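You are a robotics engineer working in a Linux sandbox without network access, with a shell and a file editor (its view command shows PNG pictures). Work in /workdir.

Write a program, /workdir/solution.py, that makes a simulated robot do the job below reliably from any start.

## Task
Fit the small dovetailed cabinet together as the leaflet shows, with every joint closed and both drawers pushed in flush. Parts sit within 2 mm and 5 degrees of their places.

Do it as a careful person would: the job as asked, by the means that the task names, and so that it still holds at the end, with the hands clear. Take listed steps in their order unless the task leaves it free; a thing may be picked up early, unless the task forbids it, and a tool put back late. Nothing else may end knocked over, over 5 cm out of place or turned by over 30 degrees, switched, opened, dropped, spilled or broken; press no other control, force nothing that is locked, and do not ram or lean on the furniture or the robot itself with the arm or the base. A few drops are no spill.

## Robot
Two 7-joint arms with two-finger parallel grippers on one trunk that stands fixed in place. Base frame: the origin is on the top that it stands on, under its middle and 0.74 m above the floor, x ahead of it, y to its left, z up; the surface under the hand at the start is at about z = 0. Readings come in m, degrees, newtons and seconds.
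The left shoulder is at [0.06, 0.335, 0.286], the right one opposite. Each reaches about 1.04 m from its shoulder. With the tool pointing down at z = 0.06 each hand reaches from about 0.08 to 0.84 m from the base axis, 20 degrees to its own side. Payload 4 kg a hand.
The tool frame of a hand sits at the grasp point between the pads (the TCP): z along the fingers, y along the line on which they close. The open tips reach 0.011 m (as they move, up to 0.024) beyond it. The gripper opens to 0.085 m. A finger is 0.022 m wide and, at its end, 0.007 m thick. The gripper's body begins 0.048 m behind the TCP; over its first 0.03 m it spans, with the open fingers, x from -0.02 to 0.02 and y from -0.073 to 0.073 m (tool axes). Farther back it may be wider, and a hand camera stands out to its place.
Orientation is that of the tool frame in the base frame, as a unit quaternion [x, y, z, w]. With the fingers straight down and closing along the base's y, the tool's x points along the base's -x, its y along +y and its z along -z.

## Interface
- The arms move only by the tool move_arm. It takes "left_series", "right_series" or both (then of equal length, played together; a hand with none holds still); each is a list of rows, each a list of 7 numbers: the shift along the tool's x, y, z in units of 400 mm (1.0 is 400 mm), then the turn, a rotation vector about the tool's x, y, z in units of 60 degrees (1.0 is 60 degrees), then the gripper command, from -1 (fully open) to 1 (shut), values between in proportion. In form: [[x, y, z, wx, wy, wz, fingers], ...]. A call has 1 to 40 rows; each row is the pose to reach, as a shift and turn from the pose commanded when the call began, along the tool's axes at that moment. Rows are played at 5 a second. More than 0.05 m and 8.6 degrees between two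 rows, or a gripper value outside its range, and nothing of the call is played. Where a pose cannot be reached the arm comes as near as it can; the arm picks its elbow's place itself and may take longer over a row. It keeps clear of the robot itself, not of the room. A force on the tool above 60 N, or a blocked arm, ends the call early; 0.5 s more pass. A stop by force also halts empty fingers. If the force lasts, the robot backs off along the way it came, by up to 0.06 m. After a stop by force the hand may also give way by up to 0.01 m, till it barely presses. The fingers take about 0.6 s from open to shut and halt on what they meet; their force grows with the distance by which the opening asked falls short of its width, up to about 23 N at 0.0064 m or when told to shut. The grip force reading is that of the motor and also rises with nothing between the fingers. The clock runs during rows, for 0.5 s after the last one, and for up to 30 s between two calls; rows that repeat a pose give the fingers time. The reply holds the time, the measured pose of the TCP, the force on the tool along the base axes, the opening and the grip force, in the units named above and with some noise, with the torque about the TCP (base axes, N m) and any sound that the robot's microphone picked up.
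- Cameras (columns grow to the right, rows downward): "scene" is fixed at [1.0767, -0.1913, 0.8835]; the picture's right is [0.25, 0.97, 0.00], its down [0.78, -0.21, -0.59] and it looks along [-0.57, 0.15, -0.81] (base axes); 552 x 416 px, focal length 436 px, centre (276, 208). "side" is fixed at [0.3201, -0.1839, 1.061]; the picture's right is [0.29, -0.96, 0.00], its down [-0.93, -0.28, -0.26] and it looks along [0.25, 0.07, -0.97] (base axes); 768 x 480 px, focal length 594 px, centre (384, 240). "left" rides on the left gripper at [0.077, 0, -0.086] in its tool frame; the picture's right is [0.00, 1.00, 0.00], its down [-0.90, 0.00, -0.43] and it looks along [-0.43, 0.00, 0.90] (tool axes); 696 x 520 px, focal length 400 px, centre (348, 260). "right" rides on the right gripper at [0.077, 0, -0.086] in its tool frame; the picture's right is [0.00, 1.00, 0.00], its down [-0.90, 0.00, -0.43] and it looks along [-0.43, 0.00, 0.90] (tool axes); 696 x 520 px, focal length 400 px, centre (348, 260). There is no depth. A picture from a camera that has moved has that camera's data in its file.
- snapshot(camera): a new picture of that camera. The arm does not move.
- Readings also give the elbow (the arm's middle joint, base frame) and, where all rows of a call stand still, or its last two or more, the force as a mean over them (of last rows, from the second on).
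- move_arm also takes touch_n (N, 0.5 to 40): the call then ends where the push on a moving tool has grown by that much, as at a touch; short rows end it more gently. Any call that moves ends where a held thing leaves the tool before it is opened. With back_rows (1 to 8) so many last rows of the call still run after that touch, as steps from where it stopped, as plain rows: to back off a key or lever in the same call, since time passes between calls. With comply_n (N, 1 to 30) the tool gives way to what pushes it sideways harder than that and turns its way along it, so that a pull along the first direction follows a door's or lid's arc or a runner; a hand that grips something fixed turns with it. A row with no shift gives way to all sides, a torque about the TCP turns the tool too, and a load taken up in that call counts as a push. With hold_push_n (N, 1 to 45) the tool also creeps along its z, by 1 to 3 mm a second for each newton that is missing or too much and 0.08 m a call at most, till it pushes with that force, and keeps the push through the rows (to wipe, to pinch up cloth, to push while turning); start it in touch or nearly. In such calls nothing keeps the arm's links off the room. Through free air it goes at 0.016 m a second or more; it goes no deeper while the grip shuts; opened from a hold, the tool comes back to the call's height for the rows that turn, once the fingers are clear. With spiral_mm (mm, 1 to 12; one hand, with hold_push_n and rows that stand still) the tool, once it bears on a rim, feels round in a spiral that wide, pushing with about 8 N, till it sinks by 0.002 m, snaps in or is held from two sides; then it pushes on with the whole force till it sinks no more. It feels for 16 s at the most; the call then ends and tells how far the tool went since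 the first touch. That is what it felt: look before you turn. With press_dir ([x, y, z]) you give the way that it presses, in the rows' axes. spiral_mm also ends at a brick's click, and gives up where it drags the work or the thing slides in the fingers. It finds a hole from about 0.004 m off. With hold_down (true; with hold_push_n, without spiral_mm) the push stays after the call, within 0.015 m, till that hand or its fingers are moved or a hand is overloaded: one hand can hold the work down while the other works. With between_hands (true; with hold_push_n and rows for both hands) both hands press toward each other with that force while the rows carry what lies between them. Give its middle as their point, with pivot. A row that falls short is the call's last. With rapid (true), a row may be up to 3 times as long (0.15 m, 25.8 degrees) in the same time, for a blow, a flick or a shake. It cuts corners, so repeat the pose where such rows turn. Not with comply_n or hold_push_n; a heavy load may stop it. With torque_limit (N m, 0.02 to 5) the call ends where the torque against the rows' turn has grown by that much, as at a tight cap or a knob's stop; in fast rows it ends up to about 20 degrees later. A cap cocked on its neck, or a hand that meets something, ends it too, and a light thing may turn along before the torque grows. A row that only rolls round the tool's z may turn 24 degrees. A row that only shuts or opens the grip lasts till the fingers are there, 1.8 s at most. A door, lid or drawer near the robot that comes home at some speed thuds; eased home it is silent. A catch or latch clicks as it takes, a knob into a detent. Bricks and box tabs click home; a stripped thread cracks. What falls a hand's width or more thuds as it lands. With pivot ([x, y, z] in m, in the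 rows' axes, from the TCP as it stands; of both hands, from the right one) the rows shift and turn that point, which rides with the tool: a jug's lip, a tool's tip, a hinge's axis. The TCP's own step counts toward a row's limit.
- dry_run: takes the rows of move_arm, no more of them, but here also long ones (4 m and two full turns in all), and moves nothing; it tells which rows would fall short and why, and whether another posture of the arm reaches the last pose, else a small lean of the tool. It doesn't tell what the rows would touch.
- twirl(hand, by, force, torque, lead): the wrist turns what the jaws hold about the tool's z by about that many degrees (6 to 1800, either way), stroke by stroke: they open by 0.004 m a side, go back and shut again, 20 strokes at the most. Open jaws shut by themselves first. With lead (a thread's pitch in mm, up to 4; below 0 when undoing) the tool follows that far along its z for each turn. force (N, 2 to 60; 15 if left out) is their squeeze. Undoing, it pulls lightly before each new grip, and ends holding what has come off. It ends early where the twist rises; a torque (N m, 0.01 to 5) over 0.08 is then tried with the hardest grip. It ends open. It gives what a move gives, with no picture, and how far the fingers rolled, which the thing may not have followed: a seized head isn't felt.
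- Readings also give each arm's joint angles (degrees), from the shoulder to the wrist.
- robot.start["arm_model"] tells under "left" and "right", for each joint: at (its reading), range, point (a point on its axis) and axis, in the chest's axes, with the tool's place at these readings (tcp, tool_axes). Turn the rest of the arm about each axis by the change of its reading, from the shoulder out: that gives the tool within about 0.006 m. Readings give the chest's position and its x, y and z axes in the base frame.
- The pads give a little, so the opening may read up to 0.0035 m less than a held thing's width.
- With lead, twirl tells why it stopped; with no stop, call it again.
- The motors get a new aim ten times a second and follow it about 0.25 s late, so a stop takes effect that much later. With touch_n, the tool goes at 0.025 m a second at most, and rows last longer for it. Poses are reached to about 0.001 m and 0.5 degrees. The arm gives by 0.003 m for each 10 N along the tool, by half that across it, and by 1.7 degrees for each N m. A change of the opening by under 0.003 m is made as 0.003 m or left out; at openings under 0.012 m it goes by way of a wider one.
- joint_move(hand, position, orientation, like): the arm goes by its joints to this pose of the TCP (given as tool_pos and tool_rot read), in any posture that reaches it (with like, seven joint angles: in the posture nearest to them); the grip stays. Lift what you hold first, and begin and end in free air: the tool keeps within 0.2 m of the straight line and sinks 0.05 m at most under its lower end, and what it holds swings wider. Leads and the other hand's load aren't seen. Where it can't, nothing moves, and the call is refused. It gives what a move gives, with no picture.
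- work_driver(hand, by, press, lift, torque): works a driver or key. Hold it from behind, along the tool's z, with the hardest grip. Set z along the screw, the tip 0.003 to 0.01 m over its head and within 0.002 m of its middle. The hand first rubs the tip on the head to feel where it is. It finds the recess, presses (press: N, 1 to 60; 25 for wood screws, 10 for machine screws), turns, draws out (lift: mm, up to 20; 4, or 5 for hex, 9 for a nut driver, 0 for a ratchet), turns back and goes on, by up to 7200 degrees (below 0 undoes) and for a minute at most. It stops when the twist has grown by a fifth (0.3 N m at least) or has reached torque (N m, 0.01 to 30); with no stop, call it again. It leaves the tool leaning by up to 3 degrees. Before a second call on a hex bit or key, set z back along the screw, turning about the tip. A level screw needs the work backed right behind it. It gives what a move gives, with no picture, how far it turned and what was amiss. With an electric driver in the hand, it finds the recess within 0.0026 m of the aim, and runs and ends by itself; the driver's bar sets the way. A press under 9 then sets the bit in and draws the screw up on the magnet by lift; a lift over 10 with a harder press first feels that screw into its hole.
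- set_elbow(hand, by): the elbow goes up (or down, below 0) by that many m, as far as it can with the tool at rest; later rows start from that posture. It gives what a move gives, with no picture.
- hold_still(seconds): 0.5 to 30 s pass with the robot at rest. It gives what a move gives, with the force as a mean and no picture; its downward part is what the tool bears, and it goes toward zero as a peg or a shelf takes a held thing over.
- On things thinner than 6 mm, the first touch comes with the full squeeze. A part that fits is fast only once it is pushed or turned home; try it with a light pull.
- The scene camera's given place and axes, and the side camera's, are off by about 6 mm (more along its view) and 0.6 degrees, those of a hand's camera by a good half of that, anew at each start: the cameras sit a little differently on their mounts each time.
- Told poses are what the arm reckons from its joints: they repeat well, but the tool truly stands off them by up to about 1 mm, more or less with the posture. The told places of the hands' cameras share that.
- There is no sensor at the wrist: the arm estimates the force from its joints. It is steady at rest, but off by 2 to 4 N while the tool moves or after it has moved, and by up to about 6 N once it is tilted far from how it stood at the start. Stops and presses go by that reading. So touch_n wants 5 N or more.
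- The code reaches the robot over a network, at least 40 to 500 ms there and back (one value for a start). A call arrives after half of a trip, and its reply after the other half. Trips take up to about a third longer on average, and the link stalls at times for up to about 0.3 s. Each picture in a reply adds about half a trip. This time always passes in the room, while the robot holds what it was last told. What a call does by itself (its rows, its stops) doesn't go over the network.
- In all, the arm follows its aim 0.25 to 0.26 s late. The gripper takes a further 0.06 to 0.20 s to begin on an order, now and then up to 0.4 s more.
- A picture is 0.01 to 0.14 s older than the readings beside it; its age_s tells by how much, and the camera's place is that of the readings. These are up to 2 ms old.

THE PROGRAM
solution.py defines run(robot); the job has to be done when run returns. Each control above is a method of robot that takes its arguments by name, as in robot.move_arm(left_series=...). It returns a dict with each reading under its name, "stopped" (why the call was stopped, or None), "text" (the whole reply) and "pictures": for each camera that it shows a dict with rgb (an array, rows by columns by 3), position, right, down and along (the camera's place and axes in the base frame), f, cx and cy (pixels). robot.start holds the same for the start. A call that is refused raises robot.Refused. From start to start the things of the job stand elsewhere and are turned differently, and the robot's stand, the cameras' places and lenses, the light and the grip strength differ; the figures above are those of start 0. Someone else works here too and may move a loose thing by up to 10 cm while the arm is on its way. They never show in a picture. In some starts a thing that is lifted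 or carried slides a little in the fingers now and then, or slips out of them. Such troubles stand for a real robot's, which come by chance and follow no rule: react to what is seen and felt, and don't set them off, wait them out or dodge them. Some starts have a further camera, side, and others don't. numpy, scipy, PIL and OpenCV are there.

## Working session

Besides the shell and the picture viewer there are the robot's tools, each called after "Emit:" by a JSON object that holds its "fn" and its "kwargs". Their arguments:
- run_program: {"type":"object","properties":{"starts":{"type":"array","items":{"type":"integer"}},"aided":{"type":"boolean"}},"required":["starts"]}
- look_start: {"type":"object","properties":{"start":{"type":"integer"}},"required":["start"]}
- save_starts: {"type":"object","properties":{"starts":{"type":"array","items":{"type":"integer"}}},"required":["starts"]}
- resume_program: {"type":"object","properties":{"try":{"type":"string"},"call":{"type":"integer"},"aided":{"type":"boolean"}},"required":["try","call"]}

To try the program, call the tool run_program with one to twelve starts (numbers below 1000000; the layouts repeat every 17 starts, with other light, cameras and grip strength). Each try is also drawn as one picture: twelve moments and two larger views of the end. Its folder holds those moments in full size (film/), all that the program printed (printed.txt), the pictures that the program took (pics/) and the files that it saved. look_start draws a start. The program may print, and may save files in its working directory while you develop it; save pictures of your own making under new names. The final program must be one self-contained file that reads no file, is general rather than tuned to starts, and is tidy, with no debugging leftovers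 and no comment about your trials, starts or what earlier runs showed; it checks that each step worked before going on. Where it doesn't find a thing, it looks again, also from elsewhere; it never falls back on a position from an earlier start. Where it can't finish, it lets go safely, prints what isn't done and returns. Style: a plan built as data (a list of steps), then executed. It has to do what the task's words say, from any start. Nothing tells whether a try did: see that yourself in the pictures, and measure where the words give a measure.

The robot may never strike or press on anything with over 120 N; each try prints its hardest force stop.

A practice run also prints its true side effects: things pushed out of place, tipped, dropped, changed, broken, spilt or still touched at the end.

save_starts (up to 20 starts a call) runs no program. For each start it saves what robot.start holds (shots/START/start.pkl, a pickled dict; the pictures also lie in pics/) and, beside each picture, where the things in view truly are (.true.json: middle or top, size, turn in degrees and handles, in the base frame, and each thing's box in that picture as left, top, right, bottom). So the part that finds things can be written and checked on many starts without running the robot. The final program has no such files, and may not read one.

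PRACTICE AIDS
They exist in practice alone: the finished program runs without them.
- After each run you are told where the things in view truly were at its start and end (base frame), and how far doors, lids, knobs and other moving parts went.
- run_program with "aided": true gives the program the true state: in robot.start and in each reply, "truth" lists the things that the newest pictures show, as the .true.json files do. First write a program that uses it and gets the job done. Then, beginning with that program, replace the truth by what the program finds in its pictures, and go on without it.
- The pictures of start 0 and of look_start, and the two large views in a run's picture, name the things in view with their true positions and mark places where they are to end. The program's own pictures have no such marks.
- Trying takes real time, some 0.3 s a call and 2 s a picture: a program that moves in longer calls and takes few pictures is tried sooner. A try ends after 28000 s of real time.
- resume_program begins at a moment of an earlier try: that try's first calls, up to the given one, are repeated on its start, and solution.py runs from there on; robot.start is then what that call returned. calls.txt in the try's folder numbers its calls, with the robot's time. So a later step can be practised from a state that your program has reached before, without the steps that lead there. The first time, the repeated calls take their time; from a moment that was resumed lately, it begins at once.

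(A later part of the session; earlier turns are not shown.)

```bash
cd /workdir; ls; wc -l src/*; cat build.sh; cat src/a_shapes.py
```

```text
__pycache__
build.sh
dev
mont.py
pics
runs
shots
solution.py
src
start0
tab.py
   337 src/a_shapes.py
   411 src/b_vision.py
   381 src/c_arms.py
   260 src/d_cell.py
   160 src/e_grasps.py
   157 src/f_joints.py
   321 src/g_job.py
  2027 total
#!/bin/bash
cd /workdir
if [ "$1" = final ]; then cat src/[a-z]_*.py > solution.py; else cat src/[a-z]_*.py dev/hook.py > solution.py; fi
python3 -m py_compile solution.py
"""Fit the dovetailed cabinet together with two arms and their hand cameras.

Lengths are in mm, angles in degrees, forces in N and poses are 4 x 4 matrices in the base frame.
The cabinet's own axes are x along its length, y toward its back and z up.
"""
import contextlib
import copy
import functools
import itertools
from collections import Counter, namedtuple

import cv2
import numpy as np
from numpy.linalg import inv, norm
from scipy.optimize import least_squares
from scipy.sparse.csgraph import dijkstra
from scipy.spatial import cKDTree
from scipy.spatial.transform import Rotation


class Trouble(Exception):
    """An action could not be done or did not have its effect."""


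class Refusal(Trouble):
    """The robot would not begin a move."""


def first(candidates):
    """The first candidate that is something, or None."""
    return next(filter(None, candidates), None)


# ---------------------------------------------------------------------------------- poses

X, Y, Z = np.eye(3)


def frame(position, axes=np.eye(3)):
    result = np.zeros(np.broadcast_shapes(np.shape(position)[:-1], np.shape(axes)[:-2]) + (4, 4))
    result[..., :3, :3], result[..., :3, 3], result[..., 3, 3] = axes, position, 1
    return result


def pose(x=0., y=0., z=0., rx=0., ry=0., rz=0.):
    return frame((x, y, z), Rotation.from_rotvec((rx, ry, rz), degrees=True).as_matrix())


def twist(motion):
    """The six numbers that pose() turns into this motion."""
    return np.r_[motion[:3, 3], Rotation.from_matrix(motion[:3, :3]).as_rotvec(degrees=True)]


def gap(one, other):
    """Distance and angle between two poses."""
    change = twist(inv(one) @ other)
    return norm(change[:3]), norm(change[3:])


def carry(motion, points):
    return points @ np.swapaxes(motion[..., :3, :3], -1, -2) + motion[..., None, :3, 3]


def unit(vectors):
    return vectors / np.maximum(norm(vectors, axis=-1, keepdims=True), 1e-9)


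def spin(axis, angles):
    """Rotations about a coordinate axis by angles in radians."""
    i, j = (axis + 1) % 3, (axis + 2) % 3
    result = np.zeros(np.shape(angles) + (3, 3))
    result[..., axis, axis] = 1
    result[..., i, i] = result[..., j, j] = np.cos(angles)
    result[..., j, i], result[..., i, j] = np.sin(angles), -np.sin(angles)
    return result


def rigid(axes):
    return Rotation.from_matrix(axes).as_matrix()


def heading_of(direction):
    return np.degrees(np.arctan2(direction[1], direction[0]))


HALF_TURNS = [pose(), pose(rz=180), pose(rx=180), pose(ry=180)]


# --------------------------------------------------------------------------------- shapes

TABLE, WALNUT, MAPLE, CHERRY, BLACK, OAK, PAPER, OTHER = range(8)


class Prism:
    """A convex solid through some outlines, each given with its level along one axis."""

    def __init__(self, sections, material, axis=2, rounded=False):
        count, bands = len(sections[0][1]), len(sections) - 1
        self.corners = np.vstack([np.insert(np.array(outline, float), axis, level, axis=1) for level, outline in sections])
        self.material, self.rounded, self.faces, self.edges = material, rounded, [], []
        for base, i in itertools.product(range(0, bands * count, count), range(count)):
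            a, b = base + i, base + (i + 1) % count
            self.faces.append([a, b, b + count, a + count])
            self.edges += [(a, b, a, a - count if base else -2), (b, b + count, a, b)]
        self.edges += [(a + count, b + count, a, -1) for a, b, *_ in self.faces[-count:]]
        self.faces += [list(range(count)), list(range(-count, 0))]
        a, b, c = self.corners[[face[:3] for face in self.faces]].transpose(1, 0, 2)
        normals = unit(np.cross(b - a, c - a))
        normals *= np.sign((normals * (a - self.corners.mean(0))).sum(1))[:, None]
        self.planes = np.c_[normals, (normals * a).sum(1)]

    def edge_samples(self, step):
        """For each sample its place, the stretch of edge that it stands for, and the normals on either side."""
        for number, (a, b, one, other) in enumerate(self.edges):
            start, whole = self.corners[a], self.corners[b] - self.corners[a]
            count = int(max(norm(whole) / step + 1, 0 if self.rounded else min(norm(whole), 4)))
            for share in (np.arange(count) + 0.5) / count:
                yield (start + share * whole, whole / count, self.planes[one, :3], self.planes[other, :3]), number

    def face_samples(self, step):
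        for index, face in enumerate(self.faces):
            corners, normal = self.corners[face], self.planes[index, :3]
            axes = np.array([unit(corners[1] - corners[0]), np.cross(normal, unit(corners[1] - corners[0]))])
            others = np.delete(self.planes, index, axis=0)
            for offset in itertools.product(*(spaced(size - 2, step) for size in np.ptp(corners @ axes.T, axis=0))):
                point = corners.mean(0) + offset @ axes
                if (others[:, :3] @ point < others[:, 3] - 0.1).all():
                    yield point, normal


def spaced(length, step):
    count = max(1, int(length / step) + 1)
    return (np.arange(count) - (count - 1) / 2) * step


def drawn_out(outline, levels, material, **options):
    return Prism([(level, outline) for level in levels], material, **options)


def block(xs, ys, zs, material):
    return drawn_out([(xs[0], ys[0]), (xs[1], ys[0]), (xs[1], ys[1]), (xs[0], ys[1])], zs, material)


def circle(u, v, radius):
    return [(u + radius * np.cos(a), v + radius * np.sin(a)) for a in np.radians(np.arange(15, 360, 30))]


def both(half):
    return -half, half


class Shape:
    """Prisms joined into one body, with sample points on its creases and on its faces."""

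    def __init__(self, prisms, step=2., boxes=None):
        most = max(len(prism.planes) for prism in prisms)
        self.planes = np.array([np.resize(prism.planes, (most, 4)) for prism in prisms])
        self.boxes = np.array(boxes or [(prism.corners.min(0), prism.corners.max(0)) for prism in prisms])
        self.corners = np.vstack([prism.corners for prism in prisms])
        self.low, self.high = self.boxes[:, 0].min(0), self.boxes[:, 1].max(0)
        self.materials = np.array([prism.material for prism in prisms])

        edges = [(sample, number * len(prisms) + index, prism.rounded)
                 for index, prism in enumerate(prisms) for sample, number in prism.edge_samples(step)]
        samples, line, rounded = (np.array(values) for values in zip(*edges))
        point, stretch, one, other = samples.transpose(1, 0, 2)
        along = unit(stretch)
        ring = np.array([self.material_at(point + 0.1 * (np.cos(a) * one + np.sin(a) * np.cross(along, one)))
                         for a in np.radians(np.arange(22.5, 360, 45))])
        air = (ring < 0).sum(0)
        flat = (air == 4) & ((ring == ring.max(0)).sum(0) == 4) & ~rounded
        keep = (air > 0) & (air < 8) & ~flat
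        self.edge, self.stretch, self.line, self.rounded = point[keep], stretch[keep], line[keep], rounded[keep]
        self.flanks = np.stack([one, other], axis=1)[keep]

        faces = [(sample, prism.material) for prism in prisms for sample in prism.face_samples(2 * step)]
        point, normal = np.array([sample for sample, _ in faces]).transpose(1, 0, 2)
        keep = self.material_at(point + 0.01 * normal) < 0
        self.face, self.facing = point[keep], normal[keep]
        self.material = np.array([material for _, material in faces])[keep]

    def material_at(self, points):
        inside = (np.einsum('spi,ni->nsp', self.planes[..., :3], points) < self.planes[..., 3]).all(2)
        return np.where(inside, self.materials, -1).max(1)

    def hides(self, points, eye):
        """Which points the body hides from an eye, all in its own frame."""
        rays, centre = eye - points, (self.low + self.high) / 2
        share = (((centre - points) * rays).sum(1) / (rays * rays).sum(1)).clip(0, 1)
        near = norm(points + share[:, None] * rays - centre, axis=1) < norm(self.high - centre)
        normals, offsets = self.planes[..., :3], self.planes[..., 3] - 0.05
        heights = offsets - np.einsum('spi,ni->nsp', normals, points[near])
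        slopes = normals @ eye - offsets + heights + 1e-9
        enter = np.where(slopes < 0, heights / slopes, 0).max(2).clip(0, None)
        leave = np.where(slopes > 0, heights / slopes, 1).min(2).clip(None, 1)
        near[near] = (leave - enter > 1e-4).any(1)
        return near


def board(groove_floor):
    """Bottom or top: a walnut board with two tails at each end and a groove that stops short of the back."""
    prisms = [block(both(4.55), (19.55, 30), both(5), WALNUT), block(both(4.55), (-30, 19.55), groove_floor, WALNUT)]
    for sx in both(1):
        prisms.append(block((sx * 4.55, sx * 59.6), both(30), both(5), WALNUT))
        for sy in both(1):
            tail = np.array([(59.6, 6.05), (70, 4.25), (70, 25.75), (59.6, 24.05)]) * (sx, sy)
            prisms.append(drawn_out(tail, both(5), WALNUT))
    return prisms


def holes(y, top):
    return [drawn_out(circle(x, y, 3.5), (top - 1, top + 0.02), OTHER) for x in both(22)]


def side():
    prisms = [block(both(5), (-30, 19.45), both(19.9), MAPLE), block(both(5), (24.1, 30), both(19.9), MAPLE),
              block((-0.9, 5), (19.45, 24.1), both(19.9), MAPLE)]
    for heights in ((19.9, 29.65), (-29.65, -19.9)):
        prisms.append(drawn_out([(-5, -5.45), (5, -3.8), (5, 3.8), (-5, 5.45)], heights, MAPLE))
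        prisms += [drawn_out([(-5, s * 24.6), (5, s * 26.1), (5, s * 30), (-5, s * 30)], heights, MAPLE) for s in both(1)]
    return prisms


def drawer():
    prisms = [block(both(27.55), (-18, -12.15), both(19.5), CHERRY), block(both(23.55), (26.3, 30), both(19.5), MAPLE),
              block(both(23.55), (-12.15, 26.3), (-19.5, -15.5), OTHER),
              drawn_out(circle(0, 0, 6.1), (-30.4, -25), OTHER, axis=1, rounded=True),
              drawn_out(circle(0, 0, 2.3), (-25, -18), OTHER, axis=1, rounded=True)]
    for s in both(1):
        wall = [(s * 27.25, -12.15), (s * 27.25, 29), (s * 26.25, 30), (s * 23.55, 30), (s * 23.55, -12.15)]
        prisms.append(drawn_out(wall, both(19.5), MAPLE))
    return prisms


def handle():
    def section(radius):
        centres = [(3, 11.5), (-3, 11.5), (-3, 7.5), (3, 7.5)]
        return [(y + radius * np.cos(a), z + radius * np.sin(a)) for quarter, (y, z) in enumerate(centres)
                for a in np.radians(90 * quarter + np.array([0, 30, 60, 90]))]

    ends = [(-36, 0.3), (-35.6, 1.5), (-34.5, 2.6), (-33, 3)]
    prisms = [Prism([(x, section(radius)) for x, radius in ends + [(-x, radius) for x, radius in ends[::-1]]],
                    BLACK, axis=0, rounded=True)]
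    for x in both(22):
        prisms += [Prism([(-7.3, circle(x, 0, 5.55)), (4.5, circle(x, 0, 4.5))], BLACK, rounded=True),
                   drawn_out(circle(x, 0, 2.9), (-14.5, -7.3), MAPLE, rounded=True)]
    return prisms


def jig():
    stops = [block((s * 71.3, s * 84.6), both(18.2), (9, 15), MAPLE) for s in both(1)]
    return stops + [block(both(100.5), both(60.5), (0, 9), OAK), block(both(42.3), (31.3, 44.6), (9, 15), MAPLE)]


def leaflet():
    return [drawn_out([(-96.5, 0), (-94.5, 0), (59, 265), (57, 265)], both(210), PAPER, axis=0)]


SHAPES = {
    'jig': Shape(jig()),
    'wide rack': Shape([block(both(80), both(42), (0, 18), OAK)]),
    'long rack': Shape([block(both(80), (-64, 20), (0, 18), OAK)] + holes(-44, 18)),
    'leaflet': Shape(leaflet(), step=6., boxes=[[(-210, -97 + 0.58 * z, 0), (210, 97, z + 15)] for z in range(0, 265, 15)]),
    'wall': Shape([block(both(2000), (0, 500), both(2000), OTHER)], step=2000.),
    'bottom': Shape(board((-5, 1.65))),
    'side': Shape(side()),
    'back panel': Shape([block(both(63.5), both(1.9), both(19.85), CHERRY)]),
    'divider': Shape([block(both(3.85), both(24.3), both(22.8), CHERRY)]),
    'top': Shape(board((-1.65, 5)) + holes(0, 5)),
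    'handle': Shape(handle()),
    'drawer': Shape(drawer()),
}


Mouth = namedtuple('Mouth', 'frame size beside')
Mouth.__doc__ = """Where a groove comes out of a face: a frame with z outward, a patch's half size, and where wood lies beside it."""

MOUTHS = {
    'top': [Mouth(pose(y=-30, z=-3.2, rx=90), (2.5, 0.4), ((-10, 0), (10, 0)))],
    'side': [Mouth(pose(ry=turn) @ pose(s * 3, 21.6, 19.9), (0.9, 1), ((-s * 5.5, 0), (0, -6))) for s, turn in ((-1, 0), (1, 180))],
}


class Thing:
    """Something on the table. Its rest is a pose in which it lies level, wherever that is, or None if it lies askew.

    It may stand in a fixture, and it has a home in the cabinet once it is fitted. A doubtful thing may have been moved,
    a lost one has been, and of one that is not oriented it is not known yet which way its groove runs.
    """

    def __init__(self, kind, at, rest=np.eye(4)):
        self.kind, self.shape, self.pose, self.rest = kind, SHAPES[kind], at, rest
        self.fixture = self.home = self.origin = None
        self.doubtful, self.lost, self.oriented = False, False, kind not in MOUTHS

    def lose(self):
        self.doubtful, self.lost, self.oriented = True, True, self.kind not in MOUTHS
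        self.rest = self.fixture = self.home = None

    @property
    def centre(self):
        return self.pose[:3, 3]

    def surrounds(self, point):
        local = carry(inv(self.pose), point)
        return ((local > self.shape.boxes[:, 0].min(0) - 3) & (local < self.shape.boxes[:, 1].max(0) + 3)).all()

    @contextlib.contextmanager
    def moved_to(self, at):
        """Think of the thing as lying somewhere else for a while."""
        real, self.pose = self.pose, at
        try:
            yield
        finally:
            self.pose = real

    def hides(self, points, eye):
        local = carry(inv(self.pose), np.vstack([points, eye]))
        return self.shape.hides(local[:-1], local[-1])

    def overlap(self, others):
        """The share of its surface that would lie inside other things or under the table."""
        points = carry(self.pose, self.shape.face - 1.5 * self.shape.facing)[::3]
        inside = points[:, 2] < -1
        for other in others:
            inside |= other.shape.material_at(carry(inv(other.pose), points)) >= 0
        return inside.mean()

    def levelled(self):
        """Its pose without any error in height and tilt."""
        if self.rest is None:
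            return self.pose
        axes = (self.pose @ inv(self.rest))[:3, :3]
        heading = np.degrees(np.arctan2(axes[1, 0] - axes[0, 1], axes[0, 0] + axes[1, 1]))
        return frame((*self.centre[:2], self.rest[2, 3]), (pose(rz=heading) @ self.rest)[:3, :3])
```

```bash
cd /workdir; cat src/b_vision.py
```

```text
# --------------------------------------------------------------------------------- vision

CAMERA = pose(76.9, 0, -86.3, ry=-25.5) @ pose(rz=90)

# Upward faces against the table: mean and spread of log(red / green), log(blue / green) and log(green).
COLOURS = {
    TABLE: ((0, 0, 0), (.03, .04, .25)),
    WALNUT: ((.115, .095, -.42), (.04, .05, .18)),
    MAPLE: ((-.10, .08, .38), (.04, .04, .14)),
    CHERRY: ((.18, .02, -.17), (.045, .05, .16)),
    BLACK: ((-.11, .22, -.80), (.06, .07, .25)),
    OAK: ((-.04, .05, -.13), (.025, .03, .22)),
    PAPER: ((-.18, .24, .40), (.04, .04, .18)),
}

Group = namedtuple('Group', 'things frame spread')
Group.__doc__ = """Things that may be off together, and by how much along and about the axes of a frame."""


class Lens:
    """What a hand camera's told data leave out: how it sits on its mount and how bright edges bleed."""

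    def __init__(self):
        self.origin, self.mount, self.bleed = np.zeros(3), np.eye(4), -0.15
        self.table_colour, self.calibrated = None, False


class View:
    """A picture from a hand camera, with the parts of it that the robot covers masked out."""

    def __init__(self, picture, lens):
        axes = rigid(np.array([picture[name] for name in ('right', 'down', 'along')]).T)
        self.told, self.lens = frame(1000 * np.array(picture['position']) - lens.origin, axes), lens
        self.hand = self.told @ inv(CAMERA)
        self.focal, self.middle = picture['f'], np.array([picture['cx'], picture['cy']]) - 0.5
        self.rgb = np.asarray(picture['rgb'], np.float32) / 255
        self.light = cv2.GaussianBlur(self.rgb ** 2.2, (0, 0), 0.6)
        self.free = np.zeros(self.rgb.shape[:2], np.uint8)
        self.free[5:-5, 5:-5] = 1

    @property
    def pose(self):
        return self.told @ self.lens.mount

    def likeness(self):
        """For each material a picture of how well each pixel has its colour, from 0 to 1."""
        red, green, blue = np.log(cv2.GaussianBlur(self.rgb, (0, 0), 0.7) + 0.015).transpose(2, 0, 1)
        colour = np.dstack([red - green, blue - green, green])
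        if self.lens.table_colour is None:
            shown, table = colour[self.free > 0][::7], np.array([0.25, -0.32, -0.72])
            for width in (2, 2, 1.5, 1, 1):
                weights = np.exp(-np.square((shown - table) / (width * np.array([.06, .06, .5]))).sum(1))
                table = np.average(shown, axis=0, weights=weights + 1e-12)
            self.lens.table_colour = table
        colour -= self.lens.table_colour
        alike = np.float32([np.exp(-np.square((colour - mean) / spread).sum(2) / 8) for mean, spread in COLOURS.values()])
        alike[PAPER] = cv2.morphologyEx(alike[PAPER], cv2.MORPH_CLOSE, np.ones((41, 41), np.uint8))
        return alike

    def project(self, points):
        local = (points - self.pose[:3, 3]) @ self.pose[:3, :3]
        return local[..., :2] / np.maximum(local[..., 2:], 1) * self.focal + self.middle, local

    def rays(self, columns, rows):
        return unit(np.c_[(np.c_[columns, rows] - self.middle) / self.focal, np.ones(len(rows))]) @ self.pose[:3, :3].T

    def mask(self, spheres):
        centres, radii = spheres[:, :3] - self.pose[:3, 3], spheres[:, 3] * 1.1 + 1.5
        outside = norm(centres, axis=1) > radii
        tangents = np.sqrt(np.square(centres[outside]).sum(1) - radii[outside] ** 2)
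        rows, columns = np.mgrid[1:self.free.shape[0] + 1:3, 1:self.free.shape[1] + 1:3]
        covered = (self.rays(columns.ravel(), rows.ravel()) @ centres[outside].T > tangents).any(1).reshape(rows.shape)
        self.free[covered.repeat(3, 0).repeat(3, 1)[:self.free.shape[0], :self.free.shape[1]]] = 0

    def unmask(self, polygon):
        cv2.fillConvexPoly(self.free[:-4], self.project(polygon)[0].round().astype(np.int32), 1)

    @staticmethod
    def pick(image, pixels):
        columns, rows = np.moveaxis((pixels + 0.5).astype(int), -1, 0)
        return image[rows.clip(0, image.shape[0] - 1), columns.clip(0, image.shape[1] - 1)]

    def sees(self, points, things):
        seen = self.pick(self.free, self.project(points)[0]) > 0
        seen &= points[:, 2] > -3
        for thing in things:
            seen[seen] = ~thing.hides(points[seen], self.pose[:3, 3])
        return seen

    def edges_in_sight(self, thing, things):
        """Indices of the thing's edge samples that show; of round parts only the outline does."""
        shape = thing.shape
        rays = unit((inv(thing.pose) @ self.pose)[:3, 3] - shape.edge)
        facing = np.einsum('nfi,ni->nf', shape.flanks, rays)
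        index = np.flatnonzero((~shape.rounded | (facing.prod(1) < 0)) & (abs((rays * unit(shape.stretch)).sum(1)) < 0.97))
        return index[self.sees(carry(thing.pose, shape.edge[index]), things)]

    def outline(self, thing, index):
        """Edge samples in the base frame and in the picture, their normals there, and their weights.

        A long edge counts for no more than a short one, since it is off as a whole if it is off at all.
        """
        points, line = carry(thing.pose, thing.shape.edge[index]), thing.shape.line[index]
        pixels = self.project(points)[0]
        stretch = self.project(points + thing.shape.stretch[index] @ thing.pose[:3, :3].T)[0] - pixels
        lengths = norm(stretch, axis=1)
        return points, pixels, unit(stretch)[:, ::-1] * (1, -1), lengths / np.bincount(line, lengths)[line].clip(20, None)

    def ridges(self):
        """For eight directions a picture of how near each pixel is to a clear edge with that normal, from 0 to 1."""
        shade = cv2.GaussianBlur(255 * self.rgb, (0, 0), 1)
        across, down, result = cv2.Sobel(shade, -1, 1, 0) / 8, cv2.Sobel(shade, -1, 0, 1) / 8, []
        for angle in np.arange(8) * np.pi / 8:
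            normal, along = (norm(across * np.cos(a) + down * np.sin(a), axis=2) for a in (angle, angle + np.pi / 2))
            clear = ((normal - 1.5 * along - 2) / 5).clip(0, 1).astype(np.float32)
            result.append(cv2.GaussianBlur(cv2.dilate(clear, np.ones((5, 5))), (0, 0), 2.5))
        return np.array(result)

    def rough_match(self, shape, poses):
        """For many poses of a shape at once, roughly what share of its edges the picture has."""
        index = np.random.default_rng(0).permutation(len(shape.edge))
        index = index[np.bincount(shape.line)[shape.line[index]] * np.linspace(0, 1, len(index)) < 3]
        edge, stretch, flanks = shape.edge[index], shape.stretch[index], shape.flanks[index]
        eyes = (inv(poses) @ self.pose)[:, :3, 3]
        facing = np.einsum('nfi,pi->pnf', flanks, eyes) > (flanks * edge[:, None]).sum(2)
        pixels, ends = (self.project(carry(poses, points))[0] for points in (edge, edge + stretch))
        seen = np.where(shape.rounded[index], facing.sum(2) == 1, facing.any(2)) & (self.pick(self.free, pixels) > 0)
        turn = np.round(np.arctan2(*np.moveaxis((ends - pixels) * (-1, 1), -1, 0)) * 8 / np.pi).astype(int) % 8
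        columns, rows = np.moveaxis((pixels + 0.5).astype(int).clip(0, np.array(self.free.shape[::-1]) - 1), -1, 0)
        return (seen * self.ridges[turn, rows, columns]).sum(1) / (seen.sum(1) + 0.05 * len(index))

    def nearest_edges(self, pixels, normals, reach):
        """For each sample: how far along its normal the likeliest edge lies, its strength and its contrast."""
        steps = np.arange(-reach - 1, reach + 1.01, 0.5)
        profile = 0
        for aside in range(-2, 3):
            spots = (pixels + aside * normals[:, ::-1] * (1, -1))[:, None] + steps[:, None] * normals[:, None]
            profile = profile + cv2.remap(self.light, spots.astype(np.float32), None, cv2.INTER_CUBIC) / 5
        shade = 255 * profile.clip(0, None) ** (1 / 2.2)
        slope, strength = (norm(values[:, 2:] - values[:, :-2], axis=2) for values in (profile, shade))
        steps, rows = steps[1:-1], np.arange(len(pixels))
        peak = np.pad((slope[:, 1:-1] >= slope[:, :-2]) & (slope[:, 1:-1] > slope[:, 2:]), ((0, 0), (1, 1)))
        merit = peak * np.sqrt(strength) * np.exp(-(steps / reach) ** 2)
        best = merit.argmax(1).clip(1, len(steps) - 2)
        before, at, after = (slope[rows, best + k] for k in (-1, 0, 1))
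        offset = steps[best] + 0.25 * (before - after) / np.minimum(before - 2 * at + after, -1e-9)
        behind, ahead = (shade[rows, (best + k).clip(0, len(steps) + 1)].mean(1) for k in (-2, 4))
        found = merit.max(1) > 0
        return offset * found, strength[rows, best] * found, (ahead - behind) / (ahead + behind + 1)


def crowded(pixels, normals):
    """Which samples have a different edge so close beside them that the two blur together."""
    pairs = cKDTree(pixels).query_pairs(4., output_type='ndarray').T
    result = np.zeros(len(pixels), bool)
    for one, other in (pairs, pairs[::-1]):
        across = abs(((pixels[other] - pixels[one]) * normals[one]).sum(1))
        result[one[(across > 0.3) & (across < 3.2) & (abs((normals[one] * normals[other]).sum(1)) > 0.7)]] = True
    return result


def fit(views, groups, scenery, reaches=(8, 5, 3, 2, 2), lens=None):
    """Move the groups, and if given the lens, till the things' edges lie on the edges in the views."""
    things = list(dict.fromkeys(thing for group in groups for thing in group.things))
    blockers = list(dict.fromkeys(things + list(scenery)))
    spreads = [value for group in groups for value in group.spread] + [6, 6, 8, .6, .6, .6, .3] * bool(lens)
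    prior, total = 1 / np.square(spreads), np.zeros(len(spreads))
    for count, reach in enumerate(reaches):
        if count % 2 == 0:
            sight = {(view, thing): view.edges_in_sight(thing, blockers) for view in views for thing in things}
        parts = [part for view in views for part in edge_equations(view, things, sight, groups, reach, lens)]
        if not parts:
            return
        slopes, offsets, trust = (np.concatenate(values) for values in zip(*parts))
        change = np.zeros(len(total))
        for softness in np.linspace(reach, max(reach / 5, 0.35), 8):
            weighted = slopes.T * trust / (1 + ((offsets - slopes @ change) / softness) ** 2)
            change = np.linalg.solve(weighted @ slopes + np.diag(prior), weighted @ offsets - prior * total)
        total += change
        for index, group in enumerate(groups):
            motion = group.frame @ pose(*change[6 * index:6 * index + 6]) @ inv(group.frame)
            for thing in group.things:
                thing.pose = motion @ thing.pose
        if lens:
            lens.mount, lens.bleed = lens.mount @ pose(*change[-7:-1]), lens.bleed + change[-1]


def edge_equations(view, things, sight, groups, reach, lens):
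    """How each unknown moves each edge sample along its normal, how far it should move, and its weight."""
    shown = [thing for thing in things if len(sight[view, thing])]
    if not shown:
        return
    owner = np.repeat(np.arange(len(shown)), [len(sight[view, thing]) for thing in shown])
    points, pixels, normals, weights = (np.concatenate(values) for values in
                                        zip(*(view.outline(thing, sight[view, thing]) for thing in shown)))
    offsets, strength, contrast = view.nearest_edges(pixels, normals, reach)
    local = view.project(points)[1]
    pull = np.c_[normals, -(normals * local[:, :2]).sum(1) / local[:, 2]] * view.focal / local[:, 2:]
    columns = []
    for group in groups:
        member = np.array([thing in group.things for thing in shown])[owner, None]
        push = member * (pull @ view.pose[:3, :3].T @ group.frame[:3, :3])
        columns += [push, np.radians(np.cross(carry(inv(group.frame), points), push))]
    if lens:
        columns += [-pull, -np.radians(np.cross(local, pull)), -contrast[:, None]]
    trust = 12 * weights * ((strength - 3) / 12).clip(0, 1) * np.where(crowded(pixels, normals), 0.1, 1)
    yield np.hstack(columns), offsets + view.lens.bleed * contrast, trust


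def reconcile(views, sightings, things, lens):
    """Set the lens and move the things over the table so that each view shows their corners at the sighted pixels."""
    corners, centre = carry(things[0].pose, things[0].shape.corners), frame(things[0].centre)

    def motion(values):
        return centre @ pose(*values[6:8], rz=values[8]) @ inv(centre)

    def misses(values):
        lens.mount, moved = pose(*values[:6]), carry(motion(values), corners)
        return np.concatenate([values / (6, 6, 8, .6, .6, .6, 10, 10, 3)]
                              + [(view.project(moved)[0] - pixels).ravel() / 4 for view, pixels in zip(views, sightings)])

    best = least_squares(misses, np.zeros(9)).x
    lens.mount = pose(*best[:6])
    for thing in things:
        thing.pose = motion(best) @ thing.pose


def placings(places):
    """Poses from rows of x, y, z, two tilts and a heading."""
    angles = np.radians(places[..., 3:])
    return frame(places[..., :3], spin(2, angles[..., 2]) @ spin(0, angles[..., 0]) @ spin(1, angles[..., 1]))


class Pattern:
    """The colours that some things show from above, in a level frame at their most telling patch."""

    def __init__(self, *things):
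        points, normals, materials = (np.concatenate(values) for values in zip(*(
            (carry(thing.pose, thing.shape.face), thing.shape.facing @ thing.pose[:3, :3].T, thing.shape.material)
            for thing in things)))
        up = (normals[:, 2] > 0.45) & (materials != OTHER)
        for thing in things:
            up[up] = ~thing.hides(points[up], 5000 * Z)
        points, normals, materials = points[up], normals[up], materials[up]
        self.key = next(material for material in (PAPER, WALNUT, CHERRY, BLACK, MAPLE) if material in materials)
        patch, slope = points[materials == self.key], unit(normals[materials == self.key].mean(0))
        anchor = patch[norm(patch - patch.mean(0), axis=1).argmin()]
        self.height, self.size = anchor[2], np.sqrt(np.linalg.eigvalsh(np.cov(patch.T)).clip(1, None))[1:]
        random, count = np.random.default_rng(0), int(50 + self.size[0])
        around = patch[random.integers(len(patch), size=5000)] + random.normal(0, 4 + self.size[0] / 8, (5000, 3))
        around -= np.outer((around - anchor) @ slope, slope)
        self.border = around[cKDTree(patch).query(around)[0] > 5 + self.size[0] / 15][:count] - anchor
        self.patches = [(material, random.permutation(points[materials == material])[:count] - anchor)
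                        for material in set(materials.tolist())]
        self.things, self.offset = things, frame(-anchor)

    def match(self, views, places):
        """How well the pictures have the pattern at each place, from 0 to 1."""
        poses, score = placings(places), 1
        for material, points in self.patches + [(None, self.border)]:
            points, agreed, shown = carry(poses, points), 0, 0
            for view in views:
                pixels = view.project(points)[0]
                alike = view.pick(view.likeness[self.key if material is None else material], pixels)
                free = view.pick(view.free, pixels)
                agreed, shown = agreed + free * (1 - alike if material is None else alike), shown + free
            share = np.where(shown, agreed / np.maximum(shown, 1), 0.03).sum(1) / np.where(shown, 1, 0.2).sum(1)
            score = score * share ** (1 if material in (None, self.key) else 0.5)
        return score

    def seeds(self, view, scenery, pitch, lift):
        """Points so far over the pattern's height where the picture has its telling colour."""
        rays = view.rays(*np.nonzero((view.likeness[self.key] > 0.35) & (view.free > 0))[::-1])
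        rays = rays[rays[:, 2] < -0.28]
        points = view.pose[:3, 3] + rays * ((self.height + lift - view.pose[2, 3]) / rays[:, 2:])
        points = points[np.unique(np.round(points[:, :2] / pitch), axis=0, return_index=True)[1]]
        return points[view.sees(points, scenery) & (norm(points, axis=1) < 1150)]

    def guesses(self, views, scenery, askew=False, count=5):
        """The things as they would stand at the best few distinct places: flat on the table, or else askew."""
        random, pitch = np.random.default_rng(0), max(2.5, self.size[0] / 4)
        seeds = np.vstack([self.seeds(view, scenery, pitch, lift) for view in views for lift in range(0, 1 + 72 * askew, 6)])
        for view in views if askew else ():
            seeds = seeds[view.pick(view.likeness[self.key] * view.free, view.project(seeds)[0]) > 0.2]
            seeds = seeds[view.sees(seeds - 3 * Z, scenery)]
        seeds = random.permutation(seeds)[:2000]
        headings = np.arange(0, 360, 15) + random.uniform(0, 15, (len(seeds), 1))
        places = np.c_[np.repeat(seeds, 24, axis=0), random.normal(0, 16 * askew, (headings.size, 2)), headings.ravel()]
        scores, scatter = self.match(views, places), (pitch, pitch, pitch * askew, 8 * askew, 8 * askew, 7)
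        for _ in range(count):
            if scores.max(initial=0) < 0.05:
                return
            best = places[scores.argmax()]
            scores[(norm((places - best)[:, :3], axis=1) < 3 * pitch + self.size[1] / 2)
                   & (np.cos(np.radians(places[:, 5] - best[5])) > 0.8)] = 0
            for scale in np.repeat((1.5, 1, 0.6, 0.35, 0.2), 1 + askew):
                tries = best + scale * random.normal(0, scatter, (200, 6))
                best = tries[self.match(views, tries).argsort()[-8:]].mean(0)
            yield [Thing(thing.kind, placings(best) @ self.offset @ thing.pose, None if askew else thing.pose) for thing in self.things]


def edge_evidence(views, things, scenery):
    """How many of the things' edges the pictures confirm, and how many are in sight."""
    blockers, confirmed, shown = list(dict.fromkeys(things + scenery)), 0, 0.5
    for view, thing in itertools.product(views, things):
        if len(index := view.edges_in_sight(thing, blockers)):
            _, pixels, normals, weights = view.outline(thing, index)
            offsets, strength, _ = view.nearest_edges(pixels, normals, 2)
            confirmed += weights @ (((strength - 3) / 6).clip(0, 1) * np.exp(-(offsets / 1.2) ** 2))
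            shown += weights.sum()
    return confirmed, shown


def edge_grade(views, things, scenery):
    return np.divide(*edge_evidence(views, things, scenery))


def hunt(views, thing, poses, spread, scenery, count=8):
    """Put the thing at the one of many poses that the views confirm best once it is fitted; returns that grade.

    Of poses that look alike, the one nearest to where the thing was wins.
    """
    def remoteness(at):
        return 0.004 * norm(carry(at, landmarks) - was, axis=-1).mean(-1)

    landmarks = np.array([thing.shape.low, thing.shape.high, thing.shape.low * (1, -1, 1)])
    was = carry(thing.pose, landmarks)
    scores = np.concatenate([sum(view.rough_match(thing.shape, batch) for view in views)
                             for batch in np.array_split(poses, len(poses) // 1000 + 1)]) - remoteness(poses)
    corners, found = carry(poses, landmarks), []
    for _ in range(count):
        best = scores.argmax()
        scores[abs(corners - corners[best]).max((1, 2)) < 3] = -np.inf
        thing.pose = poses[best]
        fit(views, [Group([thing], frame(thing.centre, views[0].hand[:3, :3]), spread)], scenery)
        found.append((edge_grade(views, [thing], scenery), thing.pose))
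    grade, thing.pose = max(found, key=lambda entry: entry[0] - remoteness(entry[1]))
    return grade


def tilt_to_fit(views, thing, grade, scenery):
    """Let a thing lie askew if the views confirm that clearly better than its grade so far; returns the grade then."""
    level = thing.pose
    fit(views, [Group([thing], frame(thing.centre), (4, 4, 3, 8, 8, 5))], scenery, (8, 5, 3, 2, 2))
    if (askew := edge_grade(views, [thing], scenery)) > grade + 0.1:
        thing.rest = None
        return askew
    thing.pose = level
    return grade


def mouth_contrast(view, at, mouth, scenery):
    """How much a groove's mouth at this pose differs in colour from the wood beside it, or None if that does not show."""
    patch, colours = np.array(list(itertools.product((-1, 0, 1), repeat=2))) * mouth.size, []
    if unit(view.pose[:3, 3] - at[:3, 3]) @ at[:3, 2] < 0.45:
        return None
    for middle in ((0, 0), *mouth.beside):
        points = carry(at, np.insert(patch + middle, 2, 0, axis=1))
        if not view.sees(points + 0.3 * at[:3, 2], scenery).all():
            return None
        pixels = view.project(points)[0][None].astype(np.float32)
        colours.append(np.log(cv2.remap(view.light, pixels, None, cv2.INTER_LINEAR).mean((0, 1)) ** (1 / 2.2) + 0.01))
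    return abs(np.array(colours[1:]) - colours[0]).max(1).min()


def colour_grade(views, things, scenery):
    """How well the things' upward faces have their colours, and how much of what is around them is table."""
    blockers, own, around = list(dict.fromkeys(things + scenery)), [], []
    ring = things[0].centre * (1, 1, 0) + np.insert(circle(0, 0, norm(things[0].shape.high) + 15), 2, 0, axis=1)
    for view in views:
        alike = view.likeness.transpose(1, 2, 0)
        around += list(view.pick(alike, view.project(ring[view.sees(ring, blockers)])[0])[:, [TABLE, OAK]].max(1))
        for thing in things:
            up = (thing.shape.facing @ thing.pose[2, :3] > 0.45) & (thing.shape.material != OTHER)
            points = carry(thing.pose, thing.shape.face[up])
            seen = view.sees(points, blockers)
            own += list(view.pick(alike, view.project(points[seen])[0])[np.arange(seen.sum()), thing.shape.material[up][seen]])
    return (sum(own) + 1) / (len(own) + 2), (sum(around) + 0.5) / (len(around) + 1)


Find = namedtuple('Find', 'support grade things')
Find.__doc__ = """Things as pictures seem to show them: by how many more edges speak for it than against, and by what share."""


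def finds(patterns, views, scenery, askew=False, spread=(8, 8, 4, .5, .5, 5)):
    """Each way in which one of the patterns might be in the views."""
    def judged(things):
        (confirmed, shown), (own, around) = edge_evidence(views, things, scenery), colour_grade(views, things, scenery)
        confirmed *= min(1, own / 0.7) ** 0.5 * min(1, around / 0.4) * (things[0].overlap(scenery) < 0.35)
        return Find(confirmed - 0.4 * shown, confirmed / shown, [copy.copy(thing) for thing in things])

    shakes = placings(np.random.default_rng(0).normal(0, (2.5, 2.5, 2.5, 5, 5, 5), (2000, 6)))
    for pattern in patterns:
        for things in pattern.guesses(views, scenery, askew):
            if askew:
                hunt(views, things[0], things[0].pose @ shakes, (3, 3, 3, 5, 5, 5), scenery, count=2)
                yield judged(things)
            elif not any(other.surrounds(things[0].centre) for other in scenery):
                for reaches in ((4, 3, 2), (14, 10, 6, 3, 2)):
                    fit(views, [Group(things, frame(things[0].centre), spread)], scenery, reaches)
                    yield judged(things)


def best_of(candidates, least=0.6):
    """The things of the best supported find that has at least this grade, or None."""
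    best = max((find for find in candidates if find.grade > least), key=lambda find: find.support, default=None)
    return best and best.things
```

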